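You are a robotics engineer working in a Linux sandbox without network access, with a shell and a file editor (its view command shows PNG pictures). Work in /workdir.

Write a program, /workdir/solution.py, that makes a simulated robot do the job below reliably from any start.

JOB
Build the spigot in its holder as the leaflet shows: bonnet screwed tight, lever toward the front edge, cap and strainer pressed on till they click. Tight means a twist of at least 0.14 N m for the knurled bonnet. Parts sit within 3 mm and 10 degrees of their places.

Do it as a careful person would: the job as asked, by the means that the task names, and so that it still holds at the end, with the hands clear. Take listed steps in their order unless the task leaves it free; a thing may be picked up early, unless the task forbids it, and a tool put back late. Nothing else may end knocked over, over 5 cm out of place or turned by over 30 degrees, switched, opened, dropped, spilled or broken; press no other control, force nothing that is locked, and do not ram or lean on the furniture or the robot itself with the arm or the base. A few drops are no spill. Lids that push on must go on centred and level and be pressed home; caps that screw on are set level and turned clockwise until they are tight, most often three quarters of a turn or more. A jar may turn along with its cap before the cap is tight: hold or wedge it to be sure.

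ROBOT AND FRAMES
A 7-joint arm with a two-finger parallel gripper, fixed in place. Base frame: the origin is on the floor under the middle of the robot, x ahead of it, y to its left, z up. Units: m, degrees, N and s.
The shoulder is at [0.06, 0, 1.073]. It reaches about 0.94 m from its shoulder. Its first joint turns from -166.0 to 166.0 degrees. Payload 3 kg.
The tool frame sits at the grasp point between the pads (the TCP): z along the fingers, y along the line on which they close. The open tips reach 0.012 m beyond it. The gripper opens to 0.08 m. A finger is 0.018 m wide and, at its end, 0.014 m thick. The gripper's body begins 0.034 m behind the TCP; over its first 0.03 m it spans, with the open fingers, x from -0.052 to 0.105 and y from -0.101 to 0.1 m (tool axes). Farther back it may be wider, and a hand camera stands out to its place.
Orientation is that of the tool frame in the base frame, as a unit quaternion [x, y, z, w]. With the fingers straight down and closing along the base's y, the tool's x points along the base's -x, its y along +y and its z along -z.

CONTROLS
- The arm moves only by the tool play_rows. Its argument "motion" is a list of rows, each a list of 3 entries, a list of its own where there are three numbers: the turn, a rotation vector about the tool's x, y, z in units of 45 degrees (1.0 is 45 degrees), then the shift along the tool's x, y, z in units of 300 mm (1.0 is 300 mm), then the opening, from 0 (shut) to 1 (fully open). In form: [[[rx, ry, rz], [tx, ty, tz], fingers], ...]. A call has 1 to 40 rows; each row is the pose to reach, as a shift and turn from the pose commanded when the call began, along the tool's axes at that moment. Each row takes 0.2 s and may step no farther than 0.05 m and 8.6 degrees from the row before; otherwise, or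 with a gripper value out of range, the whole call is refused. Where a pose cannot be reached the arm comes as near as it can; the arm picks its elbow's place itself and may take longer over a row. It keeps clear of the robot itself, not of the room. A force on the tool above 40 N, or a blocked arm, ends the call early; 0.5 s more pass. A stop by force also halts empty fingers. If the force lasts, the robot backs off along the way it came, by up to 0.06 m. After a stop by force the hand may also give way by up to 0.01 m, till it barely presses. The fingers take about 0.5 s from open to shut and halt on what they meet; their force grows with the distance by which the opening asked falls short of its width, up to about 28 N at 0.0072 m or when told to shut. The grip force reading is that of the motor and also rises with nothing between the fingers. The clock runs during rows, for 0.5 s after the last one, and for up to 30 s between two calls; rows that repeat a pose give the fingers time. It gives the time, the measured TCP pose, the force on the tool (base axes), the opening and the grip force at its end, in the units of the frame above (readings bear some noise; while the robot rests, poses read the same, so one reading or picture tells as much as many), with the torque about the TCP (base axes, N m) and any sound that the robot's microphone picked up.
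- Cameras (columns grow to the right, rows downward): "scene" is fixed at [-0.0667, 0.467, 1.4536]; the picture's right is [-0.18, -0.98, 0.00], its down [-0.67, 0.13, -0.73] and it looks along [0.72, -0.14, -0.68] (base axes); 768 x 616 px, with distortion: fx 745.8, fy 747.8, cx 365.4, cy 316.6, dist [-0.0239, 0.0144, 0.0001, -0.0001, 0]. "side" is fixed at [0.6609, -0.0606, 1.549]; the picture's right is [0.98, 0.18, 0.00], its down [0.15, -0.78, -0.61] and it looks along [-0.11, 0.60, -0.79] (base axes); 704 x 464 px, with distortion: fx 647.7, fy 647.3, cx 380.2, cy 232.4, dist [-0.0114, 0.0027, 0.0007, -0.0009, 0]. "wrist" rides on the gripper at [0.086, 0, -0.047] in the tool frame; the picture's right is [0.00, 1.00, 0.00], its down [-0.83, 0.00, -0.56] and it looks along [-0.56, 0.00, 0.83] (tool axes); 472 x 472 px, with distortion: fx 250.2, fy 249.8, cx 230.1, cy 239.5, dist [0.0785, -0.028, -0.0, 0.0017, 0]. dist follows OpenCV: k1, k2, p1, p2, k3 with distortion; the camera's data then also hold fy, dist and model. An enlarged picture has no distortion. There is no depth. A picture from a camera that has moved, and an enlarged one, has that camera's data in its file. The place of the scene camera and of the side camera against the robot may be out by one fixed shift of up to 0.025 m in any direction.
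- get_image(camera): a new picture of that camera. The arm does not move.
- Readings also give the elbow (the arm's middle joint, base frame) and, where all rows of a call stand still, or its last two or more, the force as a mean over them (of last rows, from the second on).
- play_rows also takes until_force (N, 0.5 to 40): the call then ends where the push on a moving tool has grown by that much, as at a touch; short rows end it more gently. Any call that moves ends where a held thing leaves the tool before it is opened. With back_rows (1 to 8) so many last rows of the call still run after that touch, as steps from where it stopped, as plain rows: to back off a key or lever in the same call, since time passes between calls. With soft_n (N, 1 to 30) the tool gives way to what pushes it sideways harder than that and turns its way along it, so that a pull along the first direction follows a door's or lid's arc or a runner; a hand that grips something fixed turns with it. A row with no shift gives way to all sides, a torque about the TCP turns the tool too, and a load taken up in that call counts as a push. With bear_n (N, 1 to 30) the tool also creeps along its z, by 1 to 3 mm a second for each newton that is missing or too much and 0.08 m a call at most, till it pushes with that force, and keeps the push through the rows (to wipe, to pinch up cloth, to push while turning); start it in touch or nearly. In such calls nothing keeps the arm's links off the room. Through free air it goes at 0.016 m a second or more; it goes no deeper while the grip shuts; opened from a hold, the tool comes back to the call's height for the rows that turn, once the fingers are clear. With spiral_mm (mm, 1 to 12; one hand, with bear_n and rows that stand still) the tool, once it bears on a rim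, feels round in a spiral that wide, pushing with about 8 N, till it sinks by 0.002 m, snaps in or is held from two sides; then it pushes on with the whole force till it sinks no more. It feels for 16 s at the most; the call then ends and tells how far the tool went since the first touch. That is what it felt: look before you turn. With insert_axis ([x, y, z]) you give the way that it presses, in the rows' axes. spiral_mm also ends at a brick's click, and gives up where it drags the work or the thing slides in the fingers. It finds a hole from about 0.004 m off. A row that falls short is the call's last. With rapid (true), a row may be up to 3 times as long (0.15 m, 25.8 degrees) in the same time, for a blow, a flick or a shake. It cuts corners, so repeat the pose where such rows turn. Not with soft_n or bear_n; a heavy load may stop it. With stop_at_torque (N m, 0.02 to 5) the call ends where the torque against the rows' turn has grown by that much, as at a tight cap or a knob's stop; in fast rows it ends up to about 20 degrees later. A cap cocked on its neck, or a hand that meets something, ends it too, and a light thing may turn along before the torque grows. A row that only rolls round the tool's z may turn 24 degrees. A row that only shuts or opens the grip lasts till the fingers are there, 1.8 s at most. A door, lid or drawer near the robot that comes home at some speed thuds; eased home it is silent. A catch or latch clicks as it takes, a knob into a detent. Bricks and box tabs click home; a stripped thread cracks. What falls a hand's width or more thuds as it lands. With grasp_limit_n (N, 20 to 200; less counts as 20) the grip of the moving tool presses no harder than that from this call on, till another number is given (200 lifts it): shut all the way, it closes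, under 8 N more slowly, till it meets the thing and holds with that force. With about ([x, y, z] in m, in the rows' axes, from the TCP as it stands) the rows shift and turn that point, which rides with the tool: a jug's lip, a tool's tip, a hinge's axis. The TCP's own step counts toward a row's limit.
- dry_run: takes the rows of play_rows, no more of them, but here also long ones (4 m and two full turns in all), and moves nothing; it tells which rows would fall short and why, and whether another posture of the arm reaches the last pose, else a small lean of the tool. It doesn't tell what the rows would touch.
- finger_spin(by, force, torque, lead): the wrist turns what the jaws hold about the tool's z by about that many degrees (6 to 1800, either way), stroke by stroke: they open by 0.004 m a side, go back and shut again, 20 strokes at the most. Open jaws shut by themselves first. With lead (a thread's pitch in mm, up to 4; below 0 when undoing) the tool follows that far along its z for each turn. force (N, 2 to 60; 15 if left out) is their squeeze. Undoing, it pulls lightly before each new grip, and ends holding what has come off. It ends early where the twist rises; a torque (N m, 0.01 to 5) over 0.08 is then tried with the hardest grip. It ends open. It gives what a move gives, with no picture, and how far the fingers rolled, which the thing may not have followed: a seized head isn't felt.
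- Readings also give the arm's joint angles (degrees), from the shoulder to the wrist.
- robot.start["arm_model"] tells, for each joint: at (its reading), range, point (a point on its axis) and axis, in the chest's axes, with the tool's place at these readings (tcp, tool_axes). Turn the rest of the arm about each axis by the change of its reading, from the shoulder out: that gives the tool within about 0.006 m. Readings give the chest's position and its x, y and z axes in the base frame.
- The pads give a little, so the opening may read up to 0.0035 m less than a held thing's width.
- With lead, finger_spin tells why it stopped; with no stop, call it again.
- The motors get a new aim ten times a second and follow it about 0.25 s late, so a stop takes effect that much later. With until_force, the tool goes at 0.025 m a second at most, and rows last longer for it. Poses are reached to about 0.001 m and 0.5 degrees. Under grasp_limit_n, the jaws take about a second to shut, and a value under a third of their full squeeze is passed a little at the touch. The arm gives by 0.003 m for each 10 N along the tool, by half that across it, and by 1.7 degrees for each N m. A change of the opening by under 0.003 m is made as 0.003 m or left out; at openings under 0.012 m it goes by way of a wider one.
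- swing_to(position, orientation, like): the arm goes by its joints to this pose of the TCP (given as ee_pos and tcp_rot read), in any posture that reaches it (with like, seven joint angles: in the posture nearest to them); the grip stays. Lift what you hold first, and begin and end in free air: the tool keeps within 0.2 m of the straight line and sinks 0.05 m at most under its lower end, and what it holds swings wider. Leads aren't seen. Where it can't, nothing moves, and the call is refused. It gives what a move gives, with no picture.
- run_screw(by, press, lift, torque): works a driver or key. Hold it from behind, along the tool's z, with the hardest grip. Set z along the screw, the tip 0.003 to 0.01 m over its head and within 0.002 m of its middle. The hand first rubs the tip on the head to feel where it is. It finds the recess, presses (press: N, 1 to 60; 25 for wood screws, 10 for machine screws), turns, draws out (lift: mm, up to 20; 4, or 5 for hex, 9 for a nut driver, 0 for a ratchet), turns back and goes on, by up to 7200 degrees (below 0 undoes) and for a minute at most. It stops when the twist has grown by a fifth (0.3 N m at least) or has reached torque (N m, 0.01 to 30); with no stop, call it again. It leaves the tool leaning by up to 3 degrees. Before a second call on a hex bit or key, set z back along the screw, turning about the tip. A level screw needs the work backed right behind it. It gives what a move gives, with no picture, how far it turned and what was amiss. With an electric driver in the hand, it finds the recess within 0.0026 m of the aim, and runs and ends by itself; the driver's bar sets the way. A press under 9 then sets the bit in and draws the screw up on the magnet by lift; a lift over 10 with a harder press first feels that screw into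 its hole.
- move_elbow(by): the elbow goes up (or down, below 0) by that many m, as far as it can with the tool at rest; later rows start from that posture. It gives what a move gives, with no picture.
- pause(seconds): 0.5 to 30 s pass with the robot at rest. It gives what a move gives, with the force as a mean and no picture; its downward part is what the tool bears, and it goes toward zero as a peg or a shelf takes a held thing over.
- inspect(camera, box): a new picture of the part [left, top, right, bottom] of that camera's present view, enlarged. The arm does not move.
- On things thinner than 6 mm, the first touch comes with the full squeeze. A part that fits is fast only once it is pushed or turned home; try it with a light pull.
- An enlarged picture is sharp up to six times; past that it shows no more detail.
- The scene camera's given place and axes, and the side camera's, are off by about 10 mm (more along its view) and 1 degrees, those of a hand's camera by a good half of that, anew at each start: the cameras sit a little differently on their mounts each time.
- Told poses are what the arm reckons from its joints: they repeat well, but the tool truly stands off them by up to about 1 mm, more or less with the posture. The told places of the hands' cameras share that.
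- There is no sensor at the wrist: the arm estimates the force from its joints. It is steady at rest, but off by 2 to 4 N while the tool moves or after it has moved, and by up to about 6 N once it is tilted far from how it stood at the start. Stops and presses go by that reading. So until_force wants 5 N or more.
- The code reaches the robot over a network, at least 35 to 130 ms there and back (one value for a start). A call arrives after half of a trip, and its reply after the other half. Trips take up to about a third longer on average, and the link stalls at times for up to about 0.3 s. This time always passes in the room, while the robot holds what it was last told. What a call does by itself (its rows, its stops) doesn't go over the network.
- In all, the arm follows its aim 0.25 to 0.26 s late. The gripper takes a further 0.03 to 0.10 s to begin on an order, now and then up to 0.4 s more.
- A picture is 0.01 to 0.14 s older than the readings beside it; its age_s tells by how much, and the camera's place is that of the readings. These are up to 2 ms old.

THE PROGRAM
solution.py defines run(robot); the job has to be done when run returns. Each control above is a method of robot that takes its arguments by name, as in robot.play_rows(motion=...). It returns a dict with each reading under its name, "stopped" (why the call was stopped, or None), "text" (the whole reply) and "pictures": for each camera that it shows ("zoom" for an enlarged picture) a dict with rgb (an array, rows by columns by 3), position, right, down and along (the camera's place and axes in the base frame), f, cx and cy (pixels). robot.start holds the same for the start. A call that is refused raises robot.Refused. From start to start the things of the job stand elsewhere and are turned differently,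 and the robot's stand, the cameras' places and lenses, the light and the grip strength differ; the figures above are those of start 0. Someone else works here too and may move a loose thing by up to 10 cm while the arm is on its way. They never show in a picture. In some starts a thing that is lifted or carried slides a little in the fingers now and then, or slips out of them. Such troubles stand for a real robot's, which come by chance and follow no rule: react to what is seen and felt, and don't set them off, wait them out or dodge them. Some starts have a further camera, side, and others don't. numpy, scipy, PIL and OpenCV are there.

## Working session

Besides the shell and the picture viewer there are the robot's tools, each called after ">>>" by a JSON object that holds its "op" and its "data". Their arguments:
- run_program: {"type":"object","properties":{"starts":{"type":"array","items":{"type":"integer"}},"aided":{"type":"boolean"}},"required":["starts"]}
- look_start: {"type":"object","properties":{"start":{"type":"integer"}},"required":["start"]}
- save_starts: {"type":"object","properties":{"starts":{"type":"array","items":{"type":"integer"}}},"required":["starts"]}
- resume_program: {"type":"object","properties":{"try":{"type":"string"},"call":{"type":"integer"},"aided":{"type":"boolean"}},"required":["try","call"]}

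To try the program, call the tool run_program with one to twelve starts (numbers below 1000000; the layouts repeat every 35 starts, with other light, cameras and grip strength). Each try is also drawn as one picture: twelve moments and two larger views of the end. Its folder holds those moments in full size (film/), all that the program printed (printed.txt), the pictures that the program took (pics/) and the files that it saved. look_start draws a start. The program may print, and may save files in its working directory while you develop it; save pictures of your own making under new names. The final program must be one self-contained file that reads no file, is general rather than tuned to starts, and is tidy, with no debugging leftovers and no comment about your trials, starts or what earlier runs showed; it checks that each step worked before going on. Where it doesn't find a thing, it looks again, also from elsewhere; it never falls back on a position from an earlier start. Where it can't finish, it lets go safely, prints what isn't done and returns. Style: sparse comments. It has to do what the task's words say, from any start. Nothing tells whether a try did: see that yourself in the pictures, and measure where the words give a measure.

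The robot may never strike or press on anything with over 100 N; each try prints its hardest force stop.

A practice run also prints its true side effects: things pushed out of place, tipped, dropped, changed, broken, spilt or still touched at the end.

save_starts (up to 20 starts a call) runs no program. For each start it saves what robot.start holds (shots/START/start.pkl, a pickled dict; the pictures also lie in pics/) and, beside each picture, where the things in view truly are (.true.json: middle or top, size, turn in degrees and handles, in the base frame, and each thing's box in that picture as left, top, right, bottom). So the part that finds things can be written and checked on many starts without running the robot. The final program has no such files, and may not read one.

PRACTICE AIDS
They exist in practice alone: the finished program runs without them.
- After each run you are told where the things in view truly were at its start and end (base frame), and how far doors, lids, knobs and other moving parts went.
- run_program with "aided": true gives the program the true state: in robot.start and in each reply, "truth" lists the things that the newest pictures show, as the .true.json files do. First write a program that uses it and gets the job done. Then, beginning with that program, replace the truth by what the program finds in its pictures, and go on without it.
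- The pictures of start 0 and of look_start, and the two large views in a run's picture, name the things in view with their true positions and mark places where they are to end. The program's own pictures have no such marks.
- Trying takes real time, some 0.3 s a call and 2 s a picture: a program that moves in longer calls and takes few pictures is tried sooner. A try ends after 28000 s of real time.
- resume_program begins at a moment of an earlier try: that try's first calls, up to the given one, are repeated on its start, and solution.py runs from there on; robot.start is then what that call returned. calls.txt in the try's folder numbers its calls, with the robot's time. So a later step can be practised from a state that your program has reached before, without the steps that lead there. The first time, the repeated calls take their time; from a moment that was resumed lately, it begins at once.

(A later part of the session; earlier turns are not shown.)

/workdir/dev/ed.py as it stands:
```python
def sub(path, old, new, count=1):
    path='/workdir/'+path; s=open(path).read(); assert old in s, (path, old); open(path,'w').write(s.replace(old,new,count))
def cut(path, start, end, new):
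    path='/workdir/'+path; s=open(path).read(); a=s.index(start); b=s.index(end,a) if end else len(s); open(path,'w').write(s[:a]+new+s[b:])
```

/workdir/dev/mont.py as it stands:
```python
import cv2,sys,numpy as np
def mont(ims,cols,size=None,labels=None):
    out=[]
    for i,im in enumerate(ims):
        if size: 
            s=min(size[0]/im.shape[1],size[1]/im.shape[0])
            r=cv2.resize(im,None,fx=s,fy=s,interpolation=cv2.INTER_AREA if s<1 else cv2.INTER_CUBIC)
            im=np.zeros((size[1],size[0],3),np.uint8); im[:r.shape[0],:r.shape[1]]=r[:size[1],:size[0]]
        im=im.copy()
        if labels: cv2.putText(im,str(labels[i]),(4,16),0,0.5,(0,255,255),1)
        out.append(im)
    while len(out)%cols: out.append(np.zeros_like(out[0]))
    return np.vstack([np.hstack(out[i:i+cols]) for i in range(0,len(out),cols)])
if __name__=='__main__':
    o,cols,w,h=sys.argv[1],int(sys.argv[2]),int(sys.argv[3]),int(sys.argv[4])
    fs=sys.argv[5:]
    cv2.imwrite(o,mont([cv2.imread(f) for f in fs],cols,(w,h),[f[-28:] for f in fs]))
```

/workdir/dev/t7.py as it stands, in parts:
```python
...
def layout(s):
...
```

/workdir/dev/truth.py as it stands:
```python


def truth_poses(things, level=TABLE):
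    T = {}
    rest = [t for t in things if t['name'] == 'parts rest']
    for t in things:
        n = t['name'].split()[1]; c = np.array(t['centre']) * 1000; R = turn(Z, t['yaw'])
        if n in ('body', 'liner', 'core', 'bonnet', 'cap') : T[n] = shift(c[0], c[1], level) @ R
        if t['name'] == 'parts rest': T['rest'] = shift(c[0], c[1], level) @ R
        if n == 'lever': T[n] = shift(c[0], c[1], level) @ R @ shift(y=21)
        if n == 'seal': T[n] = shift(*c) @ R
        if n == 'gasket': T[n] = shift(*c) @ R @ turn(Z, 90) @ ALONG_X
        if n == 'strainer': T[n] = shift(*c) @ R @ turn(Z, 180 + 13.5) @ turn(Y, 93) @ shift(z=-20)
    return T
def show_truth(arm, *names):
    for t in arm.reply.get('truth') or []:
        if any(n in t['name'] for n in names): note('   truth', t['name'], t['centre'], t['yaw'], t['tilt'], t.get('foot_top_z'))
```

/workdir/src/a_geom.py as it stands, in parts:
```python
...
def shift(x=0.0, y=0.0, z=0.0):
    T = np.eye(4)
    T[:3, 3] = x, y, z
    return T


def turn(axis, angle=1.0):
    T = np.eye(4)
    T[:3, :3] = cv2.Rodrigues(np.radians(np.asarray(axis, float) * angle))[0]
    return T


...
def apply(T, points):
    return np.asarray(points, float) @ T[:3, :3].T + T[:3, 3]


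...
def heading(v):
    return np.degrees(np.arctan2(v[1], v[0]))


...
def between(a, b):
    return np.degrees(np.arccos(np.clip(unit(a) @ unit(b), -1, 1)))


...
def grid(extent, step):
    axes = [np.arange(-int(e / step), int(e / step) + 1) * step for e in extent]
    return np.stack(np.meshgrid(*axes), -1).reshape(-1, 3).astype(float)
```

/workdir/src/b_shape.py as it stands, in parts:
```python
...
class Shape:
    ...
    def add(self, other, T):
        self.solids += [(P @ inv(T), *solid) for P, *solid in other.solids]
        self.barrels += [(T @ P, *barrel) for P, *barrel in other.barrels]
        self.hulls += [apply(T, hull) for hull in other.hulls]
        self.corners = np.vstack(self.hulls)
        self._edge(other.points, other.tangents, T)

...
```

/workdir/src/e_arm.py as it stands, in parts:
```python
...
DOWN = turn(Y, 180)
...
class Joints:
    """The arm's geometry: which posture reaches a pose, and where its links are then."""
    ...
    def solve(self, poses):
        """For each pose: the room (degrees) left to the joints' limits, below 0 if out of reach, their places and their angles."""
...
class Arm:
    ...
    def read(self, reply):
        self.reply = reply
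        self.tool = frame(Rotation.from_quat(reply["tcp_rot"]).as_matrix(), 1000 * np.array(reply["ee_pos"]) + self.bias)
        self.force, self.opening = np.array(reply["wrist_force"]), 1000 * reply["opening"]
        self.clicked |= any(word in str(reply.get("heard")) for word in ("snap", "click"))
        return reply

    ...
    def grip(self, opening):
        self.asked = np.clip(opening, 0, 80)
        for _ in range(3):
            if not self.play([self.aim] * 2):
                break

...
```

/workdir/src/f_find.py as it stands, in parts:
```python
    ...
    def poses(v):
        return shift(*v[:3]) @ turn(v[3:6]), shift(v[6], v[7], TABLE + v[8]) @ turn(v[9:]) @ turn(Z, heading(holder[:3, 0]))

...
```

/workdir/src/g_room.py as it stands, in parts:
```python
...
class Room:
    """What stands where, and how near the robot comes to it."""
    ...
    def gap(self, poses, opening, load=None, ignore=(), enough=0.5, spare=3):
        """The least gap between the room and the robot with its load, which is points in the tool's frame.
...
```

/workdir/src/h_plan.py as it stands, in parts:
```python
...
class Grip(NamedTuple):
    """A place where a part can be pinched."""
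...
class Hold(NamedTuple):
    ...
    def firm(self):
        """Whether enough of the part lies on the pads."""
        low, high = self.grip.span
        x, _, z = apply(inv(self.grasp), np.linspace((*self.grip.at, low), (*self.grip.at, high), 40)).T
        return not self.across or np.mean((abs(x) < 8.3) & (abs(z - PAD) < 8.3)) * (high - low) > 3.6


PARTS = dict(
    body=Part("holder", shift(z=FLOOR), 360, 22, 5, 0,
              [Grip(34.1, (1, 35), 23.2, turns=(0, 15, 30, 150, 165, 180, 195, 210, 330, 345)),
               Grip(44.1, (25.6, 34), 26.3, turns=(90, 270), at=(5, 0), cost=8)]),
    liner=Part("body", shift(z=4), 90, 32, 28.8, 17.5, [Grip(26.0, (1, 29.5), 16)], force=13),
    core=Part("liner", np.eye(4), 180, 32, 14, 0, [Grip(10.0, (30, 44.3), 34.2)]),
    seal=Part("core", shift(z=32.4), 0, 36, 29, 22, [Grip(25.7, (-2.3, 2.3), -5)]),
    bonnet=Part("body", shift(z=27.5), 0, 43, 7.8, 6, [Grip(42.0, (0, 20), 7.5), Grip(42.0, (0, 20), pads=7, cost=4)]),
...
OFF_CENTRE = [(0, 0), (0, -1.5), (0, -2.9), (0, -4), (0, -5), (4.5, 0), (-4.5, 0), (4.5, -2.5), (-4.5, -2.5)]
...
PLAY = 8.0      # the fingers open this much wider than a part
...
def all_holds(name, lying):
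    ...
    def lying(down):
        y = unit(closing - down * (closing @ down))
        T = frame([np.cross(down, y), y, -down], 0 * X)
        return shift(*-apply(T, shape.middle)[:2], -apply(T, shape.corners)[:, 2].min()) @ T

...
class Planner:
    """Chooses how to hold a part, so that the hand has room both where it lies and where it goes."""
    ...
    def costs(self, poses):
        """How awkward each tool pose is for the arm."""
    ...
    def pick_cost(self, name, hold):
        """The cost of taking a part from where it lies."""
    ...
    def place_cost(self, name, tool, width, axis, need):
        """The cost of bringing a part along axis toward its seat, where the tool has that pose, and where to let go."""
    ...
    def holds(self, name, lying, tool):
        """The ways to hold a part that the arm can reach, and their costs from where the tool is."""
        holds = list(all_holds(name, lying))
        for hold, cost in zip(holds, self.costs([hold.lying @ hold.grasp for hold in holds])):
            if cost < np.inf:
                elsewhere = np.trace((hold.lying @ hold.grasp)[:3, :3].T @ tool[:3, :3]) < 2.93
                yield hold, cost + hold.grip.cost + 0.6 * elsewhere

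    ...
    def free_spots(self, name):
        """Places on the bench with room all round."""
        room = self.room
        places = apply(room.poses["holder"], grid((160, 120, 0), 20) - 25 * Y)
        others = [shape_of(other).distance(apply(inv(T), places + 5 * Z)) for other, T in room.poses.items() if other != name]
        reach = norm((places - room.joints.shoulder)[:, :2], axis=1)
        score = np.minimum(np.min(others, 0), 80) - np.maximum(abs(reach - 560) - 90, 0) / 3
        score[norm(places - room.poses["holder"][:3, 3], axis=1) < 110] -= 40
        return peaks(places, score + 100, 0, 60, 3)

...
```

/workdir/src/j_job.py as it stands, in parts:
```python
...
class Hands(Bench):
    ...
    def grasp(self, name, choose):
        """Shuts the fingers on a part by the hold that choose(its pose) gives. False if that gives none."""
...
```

>>> {"op": "run_program", "data": {"starts": [14], "aided": true}}

```text
start 14: the program ran to its end; ended at 23 s after 19 calls; force stops 0; side effects: none; picture: runs/055_start14/film.png
truly, at the start (base frame, m): spigot body middle [0.048, 0.653, 0.758], turned 12.0 degrees; valve liner middle [0.16, 0.639, 0.755], turned -30.0 degrees; valve core middle [0.067, 0.561, 0.773], turned -139.0 degrees; stem seal middle [0.359, 0.805, 0.755], turned 11.0 degrees; spigot lever middle [0.287, 0.555, 0.746], turned 88.0 degrees; shank gasket middle [0.37, 0.751, 0.762], turned -79.0 degrees; knurled bonnet middle [0.097, 0.728, 0.75], turned -42.0 degrees; stem cap middle [0.404, 0.585, 0.748], turned -18.0 degrees; mesh strainer middle [0.385, 0.696, 0.757], turned 178.0 degrees; gift bottle middle [-0.077, 0.615, 0.812], turned -25.0 degrees; carrying handle middle [-0.245, 0.576, 0.761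], turned 90.0 degrees; handle rest middle [-0.245, 0.575, 0.749], turned 0.0 degrees
truly, at the end (base frame, m): spigot body middle [0.048, 0.653, 0.758], turned 12.0 degrees; valve liner middle [0.16, 0.639, 0.755], turned -30.0 degrees; valve core middle [0.067, 0.561, 0.773], turned -139.0 degrees; stem seal middle [0.359, 0.805, 0.755], turned 11.0 degrees; spigot lever middle [0.287, 0.555, 0.746], turned 88.0 degrees; shank gasket middle [0.37, 0.751, 0.762], turned -79.0 degrees; knurled bonnet middle [0.097, 0.728, 0.75], turned -42.0 degrees; stem cap middle [0.404, 0.585, 0.748], turned -18.0 degrees; mesh strainer middle [0.385, 0.696, 0.757], turned 178.0 degrees; gift bottle middle [-0.077, 0.615, 0.812], turned -25.0 degrees; gift bottle middle [-0.077, 0.7, 0.812], turned 0.0 degrees; gift bottle middle [-0.077, 0.785, 0.812], turned 25.0 degrees; carrying handle middle [-0.245, 0.576, 0.761], turned 90.0 degrees; carrier base middle [-0.245, 0.695, 0.746], turned 0.0 degrees; spigot leaflet middle [0.189, 0.986, 0.873], turned -2.0 degrees; handle rest middle [-0.245, 0.575, 0.749], turned 0.0 degrees
[[  1.    0.   -0.  233.5]
 [ -0.    1.   -0.  706.1]
 [  0.    0.    1.  739.4]
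 [  0.    0.    0.    1. ]] [101.6, 13.0, 0.3, 114.3, -70.3, 60.0, -62.8]
```

```bash
cd /workdir; cat runs/055_start14/notes.txt | cut -c1-200
```

```text
c1    swing refused [104.6, 13.0, -2.9, 114.7, -70.5, 59.2, -62.2] [62.5, -39.0, 51.2, 137.3, 31.0, 72.4, 96.1]
c2    swing refused [62.5, -34.3, 51.2, 106.5, 31.0, 54.9, 96.1] [62.5, -39.0, 51.2, 137.3, 31.0, 72.4, 96.1]
c4    swung [81.3, -61.1, 59.9, 103.6, 60.7, 75.5, 71.8] [92.2, -44.8, 63.9, 105.1, 42.2, 63.4, 80.4]
c5    swung [81.3, -43.0, 59.9, 74.3, 60.7, 47.8, 71.8] [81.5, -42.6, 60.2, 74.1, 59.7, 47.6, 72.1]
c6    swung [81.3, -25.0, 59.9, 45.0, 60.7, 20.0, 71.8] [81.0, -25.2, 59.3, 44.9, 61.8, 20.8, 71.7]
c7    swung [89.1, -25.0, 39.0, 45.0, 17.0, 20.0, 27.1] [88.6, -25.4, 38.6, 45.4, 18.6, 19.9, 26.2]
c8    swung [96.8, -25.0, 18.0, 45.0, -26.8, 20.0, -17.5] [94.6, -25.7, 17.9, 45.8, -23.9, 19.2, -18.4]
c9    swung [104.6, -25.0, -2.9, 45.0, -70.5, 20.0, -62.2] [101.5, -24.9, -3.0, 45.1, -67.4, 18.9, -62.6]
c10    swung [104.6, -12.3, -2.9, 68.2, -70.5, 33.1, -62.2] [99.6, -12.2, 0.6, 68.3, -68.9, 32.1, -62.2]
c11    swung [104.6, 0.4, -2.9, 91.4, -70.5, 46.1, -62.2] [93.4, 0.4, 8.4, 91.3, -70.7, 46.3, -62.4]
c12    swung [104.6, 13.0, -2.9, 114.7, -70.5, 59.2, -62.2] [101.8, 13.0, 0.1, 114.9, -71.8, 59.6, -61.6]
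c15 holder [229.78 701.97 741.17 | 0.2 0.1 -0.0] 0.88
c17 calibration 1 2 [-3.48 -2.49 4.16 | 0.2 0.2 -0.1] [233.49 706.09 739.44 | 0.0 -0.0 -0.0] 0.26
c17 bench [-2.0, -1.2, 46.2]
```

```bash
cd /workdir; for s in 20 21 4 22 25; do echo == $s; grep -E "hemmed|^c[0-9]* seal |FAILED|Unfinished|calibration 4|leaflet" runs/047_start$s/notes.txt | cut -c1-170 | head -14; done; cat dev/t39.py; ls runs/047_start20
```

```text
== 20
c11 seal on rest [-0.10 56.19 14.79 | -0.6 0.2 -0.0] 0.84 #6
c34 calibration 4 2 [4.27 3.59 9.65 | -0.1 0.5 0.2] [433.42 554.99 739.47 | -0.0 -0.1 0.2] 0.71
c34 hemmed in seal
c34 seal plan lean 28 roll 3 G [-0.8 -1.4 9.9 | z 0.242 0.420 -0.875 yaw -120.0] 25.70
c37 seal lies [578.68 696.76 754.77 | -0.6 0.4 -9.7] 0.72 change [0.66 -0.24 0.30 | -0.0 0.1 -0.4] #23
c37 seal plan lean 29 roll 3 G [-0.8 -1.4 9.9 | z 0.242 0.420 -0.875 yaw -120.0] 25.70
c40 seal lies [578.66 696.56 755.09 | 0.4 -0.3 -9.7] 0.78 change [0.02 -0.21 0.32 | 0.4 -0.3 0.0] #24
c44 seal set down at [-120.0 -85.0 5.4 | z -0.144 0.057 0.988 yaw 159.3] settles [-120.0 -85.0 2.3 | z 0.001 -0.001 1.000 yaw 159.4]
c183 FAILED Traceback (most recent call last):
    raise Unfinished(f"the {name} can't be reached")
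<run_path>.Unfinished: the seal can't be reached
== 21
c11 seal on rest [-0.11 56.22 14.84 | -0.9 -0.2 0.0] 0.78 #6
c37 calibration 4 2 [1.41 3.88 -2.00 | 0.9 0.4 -0.7] [536.31 556.15 740.39 | 0.0 -0.2 -0.1] 1.19
c37 hemmed in seal
c37 seal plan lean 20 roll 48 G [-1.1 0.3 9.4 | z 0.330 -0.089 -0.940 yaw 165.0] 25.70
c39 seal lies [603.7 633.9 755.2 | z -0.008 0.010 1.000 yaw 20.3] 0.62 change [3.00 -0.94 0.53 | 0.2 -0.0 0.4] #26
c39 seal plan lean 20 roll 48 G [-1.1 0.3 9.4 | z 0.330 -0.089 -0.940 yaw 165.0] 25.70
c42 seal lies [603.7 633.6 755.9 | z -0.002 0.003 1.000 yaw 20.3] 0.66 change [-0.11 -0.23 0.74 | -0.2 -0.1 -0.0] #27
c46 seal set down at [-120.0 -145.0 4.7 | z -0.114 0.104 0.988 yaw 139.8] settles [-120.0 -145.0 2.3 | z 0.004 0.000 1.000 yaw 139.8]
c54 hemmed in gasket
c185 FAILED Traceback (most recent call last):
    raise Unfinished(f"the {name} can't be reached")
<run_path>.Unfinished: the seal can't be reached
== 4
c11 seal on rest [-0.07 56.05 14.78 | -0.9 -0.4 0.0] 0.83 #6
c36 calibration 4 2 [0.81 -1.20 3.01 | -0.2 -0.2 0.5] [771.7 85.3 739.7 | z -0.001 0.001 1.000 yaw -45.0] 0.66
c36 hemmed in seal
c36 seal plan lean 39 roll -184 G [-1.1 -1.8 10.0 | z 0.321 0.557 -0.766 yaw 60.0] 25.70
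c41 seal lies [940.8 46.4 754.7 | z 0.009 0.016 1.000 yaw -53.9] 0.85 change [-0.73 -1.45 0.14 | -0.0 0.0 -0.2] #25
c41 seal plan lean 34 roll -184 G [-0.9 -1.6 10.0 | z 0.280 0.484 -0.829 yaw 60.0] 25.70
c44 seal lies [940.6 46.4 754.7 | z -0.000 -0.001 1.000 yaw -53.9] 0.90 change [-0.15 -0.25 0.02 | 0.0 0.0 0.0] #26
c48 seal set down at [-20.0 -145.0 4.8 | z 0.038 -0.152 0.988 yaw 104.6] settles [-20.0 -145.0 2.3 | z 0.001 -0.000 1.000 yaw 104.7]
c171 seal plan lean 0 roll -30 G [-0.0 0.0 9.9 | z 0.000 -0.000 -1.000 yaw 150.0] 25.70
c173 seal lies [656.3 -2.8 741.6 | z 0.003 0.001 1.000 yaw 59.7] 0.81 change [0.84 -0.95 -0.47 | 0.1 0.1 -0.0] #70
c173 seal plan lean 0 roll -45 G [-0.0 0.0 9.9 | z 0.000 -0.000 -1.000 yaw 165.0] 25.70
c176 seal lies [656.5 -2.6 741.9 | z 0.002 0.002 1.000 yaw 59.7] 0.77 change [0.26 -0.10 -0.17 | 0.0 0.2 -0.0] #71
c180 seal deliver lean 2 roll -42 drop 22.0
c190 seal inserted [-0.09 0.20 21.23 | -0.0 -0.9 -0.2] [-0.1, 2.4, -0.4] False
== 22
c12 seal on rest [-0.06 55.99 14.74 | -0.8 -0.3 0.0] 0.81 #6
c35 calibration 4 2 [6.67 3.96 3.00 | -0.1 0.5 0.3] [770.2 -56.6 739.3 | z 0.000 0.002 1.000 yaw -44.7] 0.75
c35 hemmed in seal
c35 seal plan lean 34 roll -176 G [-1.3 -1.3 10.0 | z 0.395 0.395 -0.829 yaw 45.0] 25.70
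c40 seal lies [931.9 -56.0 754.1 | z 0.008 0.012 1.000 yaw -51.8] 0.86 change [0.78 -1.96 -0.14 | 0.0 0.1 -0.2] #22
c40 seal plan lean 29 roll -176 G [-1.1 -1.1 9.9 | z 0.343 0.343 -0.875 yaw 45.0] 25.70
c43 seal lies [931.7 -56.0 754.2 | z -0.000 0.000 1.000 yaw -51.8] 0.90 change [-0.15 -0.15 0.11 | 0.0 -0.0 0.0] #23
c47 seal set down at [-160.0 -145.0 4.6 | z -0.008 -0.158 0.987 yaw 85.2] settles [-160.0 -145.0 2.3 | z 0.001 -0.001 1.000 yaw 85.1]
c54 hemmed in strainer
c172 seal plan lean 0 roll -1 G [-0.0 0.0 9.9 | z 0.000 -0.000 -1.000 yaw 135.0] 25.70
c175 seal lies [555.3 -46.8 741.2 | z 0.002 0.000 1.000 yaw 40.4] 0.82 change [0.75 -0.30 -0.50 | 0.1 0.1 0.0] #67
c175 seal plan lean 0 roll -16 G [-0.0 0.0 9.9 | z 0.000 -0.000 -1.000 yaw 150.0] 25.70
c178 seal lies [555.0 -46.5 741.5 | z 0.003 0.001 1.000 yaw 40.4] 0.80 change [-0.05 0.41 -0.14 | 0.1 0.2 -0.0] #68
c182 seal deliver lean 2 roll -44 drop 22.0
== 25
c11 seal on rest [-0.06 56.01 14.66 | -1.5 -0.1 -0.0] 0.80 #6
c37 calibration 4 2 [-4.70 -3.68 -1.74 | -0.2 0.4 -0.2] [434.66 603.90 738.51 | -0.0 -0.0 -0.3] 1.22
c37 hemmed in seal
c37 seal plan lean 33 roll -187 G [-1.3 -1.3 10.0 | z 0.395 0.395 -0.829 yaw 45.0] 25.70
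c42 seal lies [545.3 722.9 753.3 | z -0.009 0.023 1.000 yaw 17.2] 0.81 change [-3.57 0.32 -0.32 | 0.1 0.0 0.0] #26
c42 seal plan lean 29 roll -187 G [-1.1 -1.1 9.9 | z 0.343 0.343 -0.875 yaw 45.0] 25.70
c45 seal lies [545.1 723.0 753.7 | z 0.001 -0.001 1.000 yaw 17.2] 0.86 change [-0.20 0.14 0.40 | 0.1 0.0 -0.0] #27
c49 seal set down at [-140.0 -45.0 5.4 | z -0.121 -0.099 0.988 yaw 40.1] settles [-140.0 -45.0 2.3 | z 0.000 -0.000 1.000 yaw 40.1]
c58 hemmed in strainer
c187 seal plan lean 0 roll -18 G [-0.0 -0.0 9.9 | z 0.000 0.000 -1.000 yaw -135.0] 25.70
c189 seal lies [294.5 560.3 740.8 | z 0.001 0.002 1.000 yaw 39.9] 0.76 change [0.51 0.50 -0.09 | -0.0 0.1 -0.0] #75
c189 seal plan lean 0 roll -18 G [-0.0 -0.0 9.9 | z 0.000 0.000 -1.000 yaw -135.0] 25.70
c192 seal lies [294.6 560.4 740.7 | z 0.001 0.000 1.000 yaw 39.9] 0.77 change [0.17 0.02 -0.14 | 0.0 0.1 -0.0] #76
c194 seal plan lean 0 roll -3 G [-0.0 -0.0 9.9 | z 0.000 0.000 -1.000 yaw -150.0] 25.70
__name__='x'
exec(open('dev/t7.py').read())
rng=np.random.default_rng(1)
name=sys.argv[1]; way=int(sys.argv[2])
for s in map(int,sys.argv[3:]):
    room=layout(s); pl=Planner(room)
    for n,p in PARTS.items():
        seat=room.poses[p.base]@p.seat
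        if n==name: break
        room.poses[n]=seat
    room.poses.pop(name,None); out=[]
    for k in range(4):
        while True:
            T=room.poses['holder']@shift(rng.uniform(-220,160),rng.uniform(-170,100))@turn(Z,rng.uniform(0,360))@RESTING[name][way]
            if room.clearance(apply(T,skin_of(name)),ignore=('bench',))>8: break
        room.poses[name]=T; log=''; pl.used=[]; t0=time.time()
        for step in range(4):
            r=pl.plan(name,room.poses[name],seat,DOWN)
            if r is not None:
                P=r.lying@r.grasp; del room.poses[name]; g=pl.deliver(name,seat,inv(r.grasp),r.width)[0]@r.grasp
                log+=f'{between(-Z,P[:3,2]):.0f}>{between(-Z,g[:3,2]):.0f}w{r.width:.0f}'; break
            r=pl.plan_aside(name,room.poses[name],DOWN)
            if r is None: log+='STUCK'; del room.poses[name]; break
            P=r.lying@r.grasp; del room.poses[name]; c,g,st=pl.leave(name,r.grasp,r.width,pl.free_spots(name)); room.poses[name]=st; pl.used.append(st); h=round(apply(g,SHAPES[name].corners)[:,2].min()-740)
            log+=f'aside({between(-Z,P[:3,2]):.0f}>{between(-Z,(g@r.grasp)[:3,2]):.0f}w{r.width:.0f} z{st[2,2]:.0f} tip{between(g[:3,2],st[:3,2]):.0f} h{h}) '
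        else: del room.poses[name]; log+='LOOP'
        out.append(log+' %.0fs'%(time.time()-t0))
    print(name,way,s,' | '.join(out),flush=True)
calls.txt
film
film.png
log.pkl
notes.txt
pics
printed.txt
solution.py
state_body.pkl
state_core.pkl
state_liner.pkl
state_prepare.pkl
```

```bash
cd /workdir; cat > dev/st.py <<'E'
exec(open('dev/lib.py').read())
def note(*a): pass
def state(run, tag):
    d=pickle.load(open(f'runs/{run}/state_{tag}.pkl','rb')); room=Room(Joints(d['start'])); room.level=d['level']; room.poses.update(d['poses']); return room
def at_view(run, i, tag='prepare'):
    room=state(run,tag); v=pickle.load(open(f'runs/{run}/log.pkl','rb'))['views'][i]; room.poses.clear(); room.poses.update(v['poses']); return room, v
E
cat > dev/t43.py <<'E'
exec(open('dev/st.py').read())
for run in '047_start20','047_start21':
    room=state(run,'core'); pl=Planner(room); T=room.poses['seal']; H=room.poses['holder']
    print(run,'level',room.level,(inv(H)@T).round(3)[:3].tolist())
    print({n:(inv(H)@P)[:3,3].round().tolist() for n,P in room.poses.items()})
    for h in all_holds('seal',T):
        tool=h.lying@h.grasp
        if between(-Z,tool[:3,2])<3 and abs(heading(h.grasp[:3,0]))%90<1:
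            print(h.grasp[:3,3].round(1), 'cost',pl.costs([tool]),'firm',h.firm(),[round(room.gap([tool@shift(z=z)],h.width+PLAY),2) for z in (0,-1.5,-2.9,-4)],[h._replace(grasp=h.grasp@shift(z=z)).firm() for z in (0,-1.5,-2.9,-4)])
E
python3 dev/t43.py
```

```text
047_start20 level 739.4686963728625 [[-0.936, -0.352, 0.001, -120.034], [0.352, -0.936, -0.001, -84.922], [0.001, -0.0, 1.0, 2.216]]
{'holder': [0.0, -0.0, 0.0], 'leaflet': [-1.0, 200.0, 0.0], 'rest': [136.0, 86.0, -0.0], 'gasket': [136.0, 86.0, 22.0], 'strainer': [111.0, 33.0, 18.0], 'cap': [157.0, -133.0, -0.0], 'lever': [148.0, -46.0, -0.0], 'bonnet': [-19.0, 121.0, 0.0], 'bottle [122. 466. 740.]': [-311.0, -88.0, 0.0], 'bottle [120. 636. 740.]': [-313.0, 82.0, 1.0], 'bottle [122. 550. 740.]': [-311.0, -4.0, 1.0], 'seal': [-120.0, -85.0, 2.0], 'body': [-0.0, -1.0, 34.0], 'liner': [-0.0, -1.0, 39.0], 'core': [0.0, -0.0, 38.0]}
[-0.  0.  7.] cost [0.41580661] firm True [np.float64(-2.22), np.float64(-0.72), np.float64(0.68), np.float64(1.78)] [np.True_, np.True_, np.True_, np.False_]
[-0. -0.  7.] cost [2.36941719] firm True [np.float64(-2.22), np.float64(-0.72), np.float64(0.68), np.float64(1.78)] [np.True_, np.True_, np.True_, np.False_]
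[ 0. -0.  7.] cost [1.36772794] firm True [np.float64(-2.22), np.float64(-0.72), np.float64(0.68), np.float64(1.78)] [np.True_, np.True_, np.True_, np.False_]
[0.  0.  0.4] cost [1.47171067] firm True [np.float64(-9.62), np.float64(-8.12), np.float64(-6.72), np.float64(-5.62)] [np.True_, np.True_, np.True_, np.True_]
[0.  0.  0.4] cost [2.36936927] firm True [np.float64(-9.62), np.float64(-8.12), np.float64(-6.72), np.float64(-5.62)] [np.True_, np.True_, np.True_, np.True_]
[-0.   0.   0.4] cost [0.51982277] firm True [np.float64(-9.62), np.float64(-8.12), np.float64(-6.72), np.float64(-5.62)] [np.True_, np.True_, np.True_, np.True_]
[-0.  -0.   0.4] cost [0.32583841] firm True [np.float64(-9.62), np.float64(-8.12), np.float64(-6.72), np.float64(-5.62)] [np.True_, np.True_, np.True_, np.True_]
047_start21 level 740.3941390981829 [[-0.764, -0.645, 0.004, -119.69], [0.645, -0.764, 0.0, -145.049], [0.002, 0.003, 1.0, 1.959]]
{'holder': [-0.0, 0.0, 0.0], 'leaflet': [-2.0, 186.0, -1.0], 'rest': [84.0, 25.0, -1.0], 'strainer': [89.0, -34.0, 17.0], 'lever': [21.0, -133.0, -1.0], 'cap': [76.0, -96.0, -1.0], 'bonnet': [-100.0, 40.0, -1.0], 'bottle [222. 467. 740.]': [-314.0, -89.0, 0.0], 'bottle [224. 637. 740.]': [-312.0, 81.0, 0.0], 'bottle [222. 551. 740.]': [-314.0, -5.0, 0.0], 'seal': [-120.0, -145.0, 2.0], 'gasket': [-100.0, -65.0, 15.0], 'body': [-1.0, -1.0, 34.0], 'liner': [-1.0, -1.0, 38.0], 'core': [-1.0, -0.0, 38.0]}
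[-0.  0.  7.] cost [0.21179241] firm True [np.float64(-2.64), np.float64(-1.14), np.float64(0.26), np.float64(1.36)] [np.True_, np.True_, np.True_, np.False_]
[-0. -0.  7.] cost [1.63428333] firm True [np.float64(-2.64), np.float64(-1.14), np.float64(0.26), np.float64(1.36)] [np.True_, np.True_, np.True_, np.False_]
[ 0. -0.  7.] cost [1.38333951] firm True [np.float64(-2.64), np.float64(-1.14), np.float64(0.26), np.float64(1.36)] [np.True_, np.True_, np.True_, np.False_]
[0.  0.  0.4] cost [1.44933894] firm True [np.float64(-10.04), np.float64(-8.54), np.float64(-7.14), np.float64(-6.04)] [np.True_, np.True_, np.True_, np.True_]
[0.  0.  0.4] cost [1.700314] firm True [np.float64(-10.04), np.float64(-8.54), np.float64(-7.14), np.float64(-6.04)] [np.True_, np.True_, np.True_, np.True_]
[-0.   0.   0.4] cost [0.27752772] firm True [np.float64(-10.04), np.float64(-8.54), np.float64(-7.14), np.float64(-6.04)] [np.True_, np.True_, np.True_, np.True_]
[-0.  -0.   0.4] cost [0.19384854] firm True [np.float64(-10.04), np.float64(-8.54), np.float64(-7.14), np.float64(-6.04)] [np.True_, np.True_, np.True_, np.True_]
```

```bash
cd /workdir; python3 - <<'E'
exec(open('dev/ed.py').read())
sub('src/h_plan.py','[Grip(25.7, (-2.3, 2.3), -5)]','[Grip(25.7, (-2.3, 2.3), -5), Grip(25.7, (-2.3, 2.3), -1.9, cost=3)]')
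sub('src/h_plan.py','''        places = apply(room.poses["holder"], grid((160, 120, 0), 20) - 25 * Y)
''','''        places = apply(room.poses["holder"], grid((160, 120, 0), 20) - 25 * Y) * (1, 1, 0) + room.level * Z
''')
E
cat > dev/t43.py <<'E'
__name__='x'
exec(open('dev/t7.py').read())
for s in 20,4,25:
    room=layout(s); pl=Planner(room)
    for n in 'body','liner','core': room.poses[n]=room.poses[PARTS[n].base]@PARTS[n].seat
    seat=room.poses['core']@PARTS['seal'].seat; T=room.poses['seal']; k=0
    print(s,(inv(room.poses['holder'])@T)[:3,3].round(),(inv(room.poses['holder'])@room.poses['leaflet'])[:3,3].round())
    seen=set()
    for h,c in sorted(pl.holds('seal',T,DOWN),key=lambda x:x[1]):
        pc=pl.pick_cost('seal',h)
        if pc<np.inf:
            lean=round(between(-Z,h.grasp[:3,2])); key=(lean,h.grip.floor,round(h.grasp[2,0],1))
            if key in seen: continue
            seen.add(key)
            tools=[seat@turn(Z,a)@h.grasp for a in range(0,360,15)]; cs=pl.costs(tools); j=np.argmin(cs); tool=tools[j]
            way=[shift(z=d)@tool for d in np.linspace(22,41,5)]
            print('  lean',lean,h.grip.floor,'up',h.grasp[2,0].round(2),'pick',round(pc,1),'cost',cs[j].round(1),'place',pl.place_cost('seal',tool,h.width,Z,0.6),room.gap(way,h.width,ignore=('seal',)),room.gap(way,None,ignore=('seal',)))
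            k+=1
            if k>5: break
E
python3 dev/t43.py
```

```text
Traceback (most recent call last):
  File "/workdir/dev/t43.py", line 7, in <module>
    print(s,(inv(room.poses['holder'])@T)[:3,3].round(),(inv(room.poses['holder'])@room.poses['leaflet'])[:3,3].round())
                                                                                   ~~~~~~~~~~^^^^^^^^^^^
KeyError: 'leaflet'
```

```bash
cd /workdir; python3 - <<'E'
s=open('dev/t43.py').read()
s=s.replace("__name__='x'\nexec(open('dev/t7.py').read())","exec(open('dev/st.py').read())").replace("for s in 20,4,25:","for s,i in (20,22),(4,24),(25,25):").replace("room=layout(s);","room=at_view(f'047_start{s}',i)[0];")
open('dev/t43.py','w').write(s)
E
python3 dev/t43.py
```

```text
20 [145. 142.  15.] [ -1. 200.   0.]
4 [148.  94.  15.] [  0. 225.   0.]
25 [113. 121.  15.] [  2. 191.   1.]
```

```bash
cd /workdir; python3 - <<'E'
s=open('dev/t43.py').read()
s=s.replace("    for h,c in sorted(pl.holds('seal',T,DOWN),key=lambda x:x[1]):","    for h,c in [(h._replace(grasp=h.grasp@shift(x,0,z)),c) for h,c in sorted(pl.holds('seal',T,DOWN),key=lambda x:x[1]) for x,z in OFF_CENTRE]:")
s=s.replace("key=(lean,","key=(lean,h.across,").replace("'up',","h.grasp[:3,3].round(1),'up',")
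open('dev/t43.py','w').write(s)
E
python3 dev/t43.py
```

```text
20 [145. 142.  15.] [ -1. 200.   0.]
4 [148.  94.  15.] [  0. 225.   0.]
25 [113. 121.  15.] [  2. 191.   1.]
```

```bash
cd /workdir; cat > dev/t43.py <<'E'
exec(open('dev/st.py').read())
for s,i in (20,22),(4,24),(25,25):
    room=at_view(f'047_start{s}',i)[0]; pl=Planner(room); T=room.poses['seal']; H=room.poses['holder']
    print(s,{n[:8]:(inv(H)@P)[:3,3].round().tolist() for n,P in room.poses.items()}, room.level)
    ok=[h for h,c in pl.holds('seal',T,DOWN) if pl.pick_cost('seal',h)<np.inf]
    print(len(ok), sorted({(round(between(-Z,h.grasp[:3,2])),h.grip.floor) for h in ok}))
    for n in 'body','liner','core': room.poses[n]=room.poses[PARTS[n].base]@PARTS[n].seat
    ok2=[h for h in ok if pl.pick_cost('seal',h)<np.inf]; print(len(ok2))
    for h in ok[:3]:
        tool=h.lying@h.grasp; way=[tool@shift(z=-d) for d in (0,12,25,45)]
        print((inv(H)@tool)[:3,2].round(2),(inv(H)@tool)[:3,0].round(2),{n[:8]:round(room.gap(way,h.width+PLAY,ignore=[m for m in room.poses if m!=n]+['bench'],enough=-99),1) for n in room.poses})
E
python3 dev/t43.py
```

```text
20 {'holder': [0.0, 0.0, 0.0], 'leaflet': [-1.0, 200.0, 0.0], 'rest': [136.0, 86.0, 0.0], 'seal': [145.0, 142.0, 15.0], 'gasket': [136.0, 86.0, 22.0], 'strainer': [111.0, 33.0, 18.0], 'cap': [157.0, -133.0, -0.0], 'lever': [148.0, -46.0, 0.0], 'bonnet': [-20.0, 121.0, 0.0], 'core': [-49.0, -169.0, -1.0], 'body': [-211.0, 49.0, 0.0], 'bottle [': [-311.0, -5.0, 1.0], 'liner': [-195.0, -153.0, -1.0]} 739.4686963728625
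8 [(29, -5), (34, -5), (40, -5)]
0
[ 0.39  0.27 -0.88] [-0.71 -0.51 -0.48] {'holder': np.float64(6.7), 'leaflet': np.float64(5.0), 'rest': np.float64(4.7), 'seal': np.float64(4.0), 'gasket': np.float64(6.0), 'strainer': np.float64(22.1), 'cap': 30, 'lever': 30, 'bonnet': 30, 'core': np.float64(-1.5), 'body': np.float64(19.7), 'bottle [': 30, 'liner': np.float64(23.7)}
[ 0.3   0.37 -0.88] [-0.56 -0.68 -0.48] {'holder': np.float64(8.0), 'leaflet': np.float64(21.4), 'rest': np.float64(4.7), 'seal': np.float64(4.0), 'gasket': np.float64(8.5), 'strainer': np.float64(12.3), 'cap': 30, 'lever': 30, 'bonnet': 30, 'core': np.float64(-6.9), 'body': np.float64(5.1), 'bottle [': 30, 'liner': np.float64(23.1)}
[ 0.39  0.27 -0.88] [0.71 0.51 0.48] {'holder': 30, 'leaflet': np.float64(5.0), 'rest': np.float64(4.7), 'seal': np.float64(4.0), 'gasket': np.float64(6.0), 'strainer': np.float64(22.1), 'cap': 30, 'lever': 30, 'bonnet': 30, 'core': np.float64(-1.6), 'body': 30, 'bottle [': 30, 'liner': 30}
4 {'holder': [0.0, 0.0, 0.0], 'leaflet': [0.0, 225.0, 0.0], 'rest': [139.0, 38.0, -0.0], 'seal': [148.0, 94.0, 15.0], 'gasket': [140.0, 39.0, 22.0], 'strainer': [115.0, -15.0, 18.0], 'liner': [-159.0, -2.0, -1.0], 'body': [-140.0, -105.0, -0.0], 'lever': [58.0, -104.0, 0.0], 'cap': [140.0, -174.0, -0.0], 'bottle [': [-312.0, -4.0, 0.0], 'core': [-216.0, 114.0, -1.0], 'bonnet': [-154.0, 56.0, 0.0]} 739.7368842386851
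1 [(40, -5)]
0
[ 0.4   0.49 -0.77] [0.48 0.61 0.63] {'holder': np.float64(5.2), 'leaflet': 30, 'rest': np.float64(4.3), 'seal': np.float64(4.0), 'gasket': np.float64(1.9), 'strainer': np.float64(18.6), 'liner': np.float64(-6.6), 'body': np.float64(-8.6), 'lever': 30, 'cap': 30, 'bottle [': 30, 'core': np.float64(-16.4), 'bonnet': 30}
25 {'holder': [0.0, 0.0, 0.0], 'leaflet': [2.0, 191.0, 1.0], 'rest': [130.0, 68.0, 1.0], 'seal': [113.0, 121.0, 15.0], 'gasket': [130.0, 68.0, 22.0], 'strainer': [132.0, 9.0, 19.0], 'core': [-109.0, -146.0, -0.0], 'lever': [32.0, -137.0, 1.0], 'cap': [158.0, -121.0, 1.0], 'liner': [-61.0, -189.0, -0.0], 'bottle [': [-309.0, -7.0, 1.0], 'body': [-209.0, -132.0, 1.0], 'bonnet': [-125.0, 53.0, 1.0]} 738.5098822509865
6 [(34, -5), (40, -5), (45, -5)]
0
[ 0.48  0.28 -0.83] [0.69 0.46 0.55] {'holder': np.float64(17.3), 'leaflet': np.float64(15.8), 'rest': np.float64(4.2), 'seal': np.float64(4.0), 'gasket': np.float64(4.4), 'strainer': np.float64(14.3), 'core': np.float64(-8.1), 'lever': 30, 'cap': 30, 'liner': np.float64(28.5), 'bottle [': 30, 'body': np.float64(26.4), 'bonnet': 30}
[ 0.55  0.33 -0.77] [0.64 0.43 0.64] {'holder': np.float64(10.8), 'leaflet': np.float64(17.0), 'rest': np.float64(4.2), 'seal': np.float64(4.0), 'gasket': np.float64(4.5), 'strainer': np.float64(10.9), 'core': np.float64(-17.3), 'lever': 30, 'cap': 30, 'liner': np.float64(19.2), 'bottle [': 30, 'body': np.float64(17.2), 'bonnet': 30}
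[ 0.6   0.36 -0.71] [0.59 0.4  0.7 ] {'holder': np.float64(4.9), 'leaflet': np.float64(15.9), 'rest': np.float64(4.2), 'seal': np.float64(4.0), 'gasket': np.float64(4.3), 'strainer': np.float64(7.6), 'core': np.float64(-21.6), 'lever': 30, 'cap': 30, 'liner': np.float64(14.9), 'bottle [': 30, 'body': np.float64(12.9), 'bonnet': 30}
```

```bash
cd /workdir; grep -n -E "hemmed|strainer|FAILED|no route|DONE" runs/047_start22/notes.txt | cut -c1-190 | head -40; cat > dev/t43.py <<'E'
exec(open('dev/st.py').read())
for run,tag in ('047_start22','prepare'),('047_start22','gasket'):
    room=state(run,tag); pl=Planner(room); T=room.poses['strainer']; H=room.poses['holder']
    print(H[:3,3].round(),heading(H[:3,0]),{n[:8]:(inv(H)@P)[:3,3].round().tolist() for n,P in room.poses.items()}, (inv(H)@T)[:3,2].round(2))
    hs=list(pl.holds('strainer',T,DOWN)); print(len(hs))
    ok=[h for h,c in hs if pl.pick_cost('strainer',h)<np.inf]
    print(len(ok), sorted({(round(between(-Z,(h.lying@h.grasp)[:3,2])),h.grip.floor,h.across) for h in ok}))
    print(pl.free_spots('strainer'))
    for h,c in sorted(hs,key=lambda x:x[1])[:6]:
        tool=h.lying@h.grasp; way=[tool@shift(z=-d) for d in (0,12,25,45)]
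        print(round(c,1),h.across,(inv(H)@tool)[:3,2].round(2),(inv(H)@tool)[:3,0].round(2),room.joints.solve(way)[0].round(),{n[:8]:float(round(g,1)) for n in room.poses if (g:=room.gap(way,h.width+PLAY,ignore=[m for m in room.poses if m!=n]+['bench'],enough=-99))<3})
E
python3 dev/t43.py
```

```text
7:c14 strainer on rest [-15.6 -56.5 18.1 | z 0.999 0.004 -0.053 yaw 180.0] 0.53 #8
20:c35 hemmed in seal
30:c54 hemmed in strainer
31:c54 DONE prepare
47:c79 DONE body
108:c148 DONE liner
126:c172 DONE core
168:c222 DONE seal
194:c256 DONE bonnet
215:c282 DONE lever
250:c323 DONE cap
291:c376 DONE gasket
292:c376 FAILED Traceback (most recent call last):
303:<run_path>.Unfinished: the strainer can't be reached
305:c376    no route [824.0 -110.4 845.6 | z -0.117 0.125 -0.985 yaw 135.0] [824.0 -110.4 959.3 | z -0.117 0.125 -0.985 yaw 135.0]
[770. -57. 739.] -44.711412817143845 {'holder': [0.0, -0.0, 0.0], 'leaflet': [-1.0, 223.0, 1.0], 'rest': [107.0, 61.0, 0.0], 'gasket': [107.0, 61.0, 22.0], 'strainer': [85.0, 6.0, 18.0], 'body': [-115.0, -18.0, 0.0], 'lever': [-11.0, -114.0, 0.0], 'core': [69.0, -70.0, -1.0], 'cap': [75.0, -144.0, -0.0], 'bonnet': [-128.0, 102.0, 0.0], 'liner': [176.0, -166.0, -1.0], 'bottle [': [-313.0, -2.0, 1.0], 'seal': [-160.0, -145.0, 2.0]} [ 0.99 -0.12 -0.05]
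55
0 []
[array([610.90829649, -18.49590324, 739.2823213 ]), array([597.12245475, -89.27679882, 739.2823213 ]), array([695.19024972,  95.06688921, 739.2823213 ])]
1.5 True [ 0.12 -0.01 -0.99] [-0.99  0.12 -0.12] [24. 26. 28. 30.] {'holder': -7.6, 'rest': 2.2, 'core': -4.8}
1.7 True [ 0.12 -0.01 -0.99] [ 0.99 -0.12  0.12] [24. 26. 28. 30.] {'rest': 2.2, 'core': -4.8}
1.8 True [-0.02  0.26 -0.96] [-0.99  0.12  0.05] [28. 30. 32. 34.] {'rest': -2.3, 'core': -4.2}
1.9 True [ 0.15  0.24 -0.96] [-0.98  0.16 -0.11] [36. 36. 36. 36.] {'holder': -6.0, 'rest': -2.3, 'core': -5.2}
2.0 True [ 0.29 -0.03 -0.96] [-0.95  0.11 -0.29] [35. 37. 39. 41.] {'holder': -10.5, 'rest': 1.5, 'core': -4.8}
2.1 True [-0.02  0.26 -0.96] [ 0.99 -0.12 -0.05] [28. 30. 32. 34.] {'rest': -2.3, 'core': -4.2}
[770. -56. 740.] -44.711412817143824 {'holder': [0.0, -0.0, 0.0], 'leaflet': [-1.0, 223.0, 0.0], 'rest': [108.0, 61.0, -0.0], 'strainer': [85.0, 7.0, 18.0], 'bottle [': [-313.0, -2.0, 0.0], 'body': [-2.0, 1.0, 34.0], 'liner': [-2.0, 1.0, 38.0], 'core': [-2.0, 0.0, 38.0], 'seal': [-2.0, 0.0, 71.0], 'bonnet': [-2.0, 0.0, 62.0], 'lever': [-2.0, -0.0, 84.0], 'cap': [-2.0, -0.0, 95.0], 'gasket': [28.0, 0.0, 52.0]} [ 0.99 -0.12 -0.05]
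55
0 []
[array([554.10725814, -46.94990433, 739.2823213 ]), array([ 610.95997361, -103.23277406,  739.2823213 ]), array([ 667.81268908, -159.51564379,  739.2823213 ])]
1.5 True [ 0.12 -0.01 -0.99] [-0.99  0.12 -0.12] [24. 26. 28. 30.] {'holder': -8.0, 'rest': 2.2, 'body': -7.1, 'liner': -3.9, 'core': -9.6, 'seal': -4.4, 'bonnet': -6.9, 'lever': -6.0, 'cap': -8.0}
1.7 True [ 0.12 -0.01 -0.99] [ 0.99 -0.12  0.12] [24. 26. 28. 30.] {'rest': 2.2, 'body': -6.6, 'gasket': 2.1}
1.8 True [-0.02  0.26 -0.96] [-0.99  0.12  0.05] [28. 30. 32. 34.] {'rest': -2.3, 'body': -3.8, 'liner': -3.8, 'core': -5.9, 'seal': -3.2, 'bonnet': -7.0, 'lever': -8.2, 'cap': -5.0, 'gasket': 0.9}
1.9 True [ 0.15  0.24 -0.96] [-0.98  0.16 -0.11] [36. 36. 36. 36.] {'holder': -6.3, 'rest': -2.3, 'body': -7.7, 'liner': -4.2, 'core': -9.7, 'seal': -3.6, 'bonnet': -7.0, 'lever': -6.2, 'cap': -7.9, 'gasket': 2.7}
2.0 True [ 0.29 -0.03 -0.96] [-0.95  0.11 -0.29] [35. 37. 39. 41.] {'holder': -10.8, 'rest': 1.5, 'body': -9.4, 'liner': -4.1, 'core': -9.7, 'seal': -4.7, 'bonnet': -6.6, 'lever': -6.2, 'cap': -4.9, 'gasket': 2.5}
2.1 True [-0.02  0.26 -0.96] [ 0.99 -0.12 -0.05] [28. 30. 32. 34.] {'rest': -2.3, 'body': 0.2}
```

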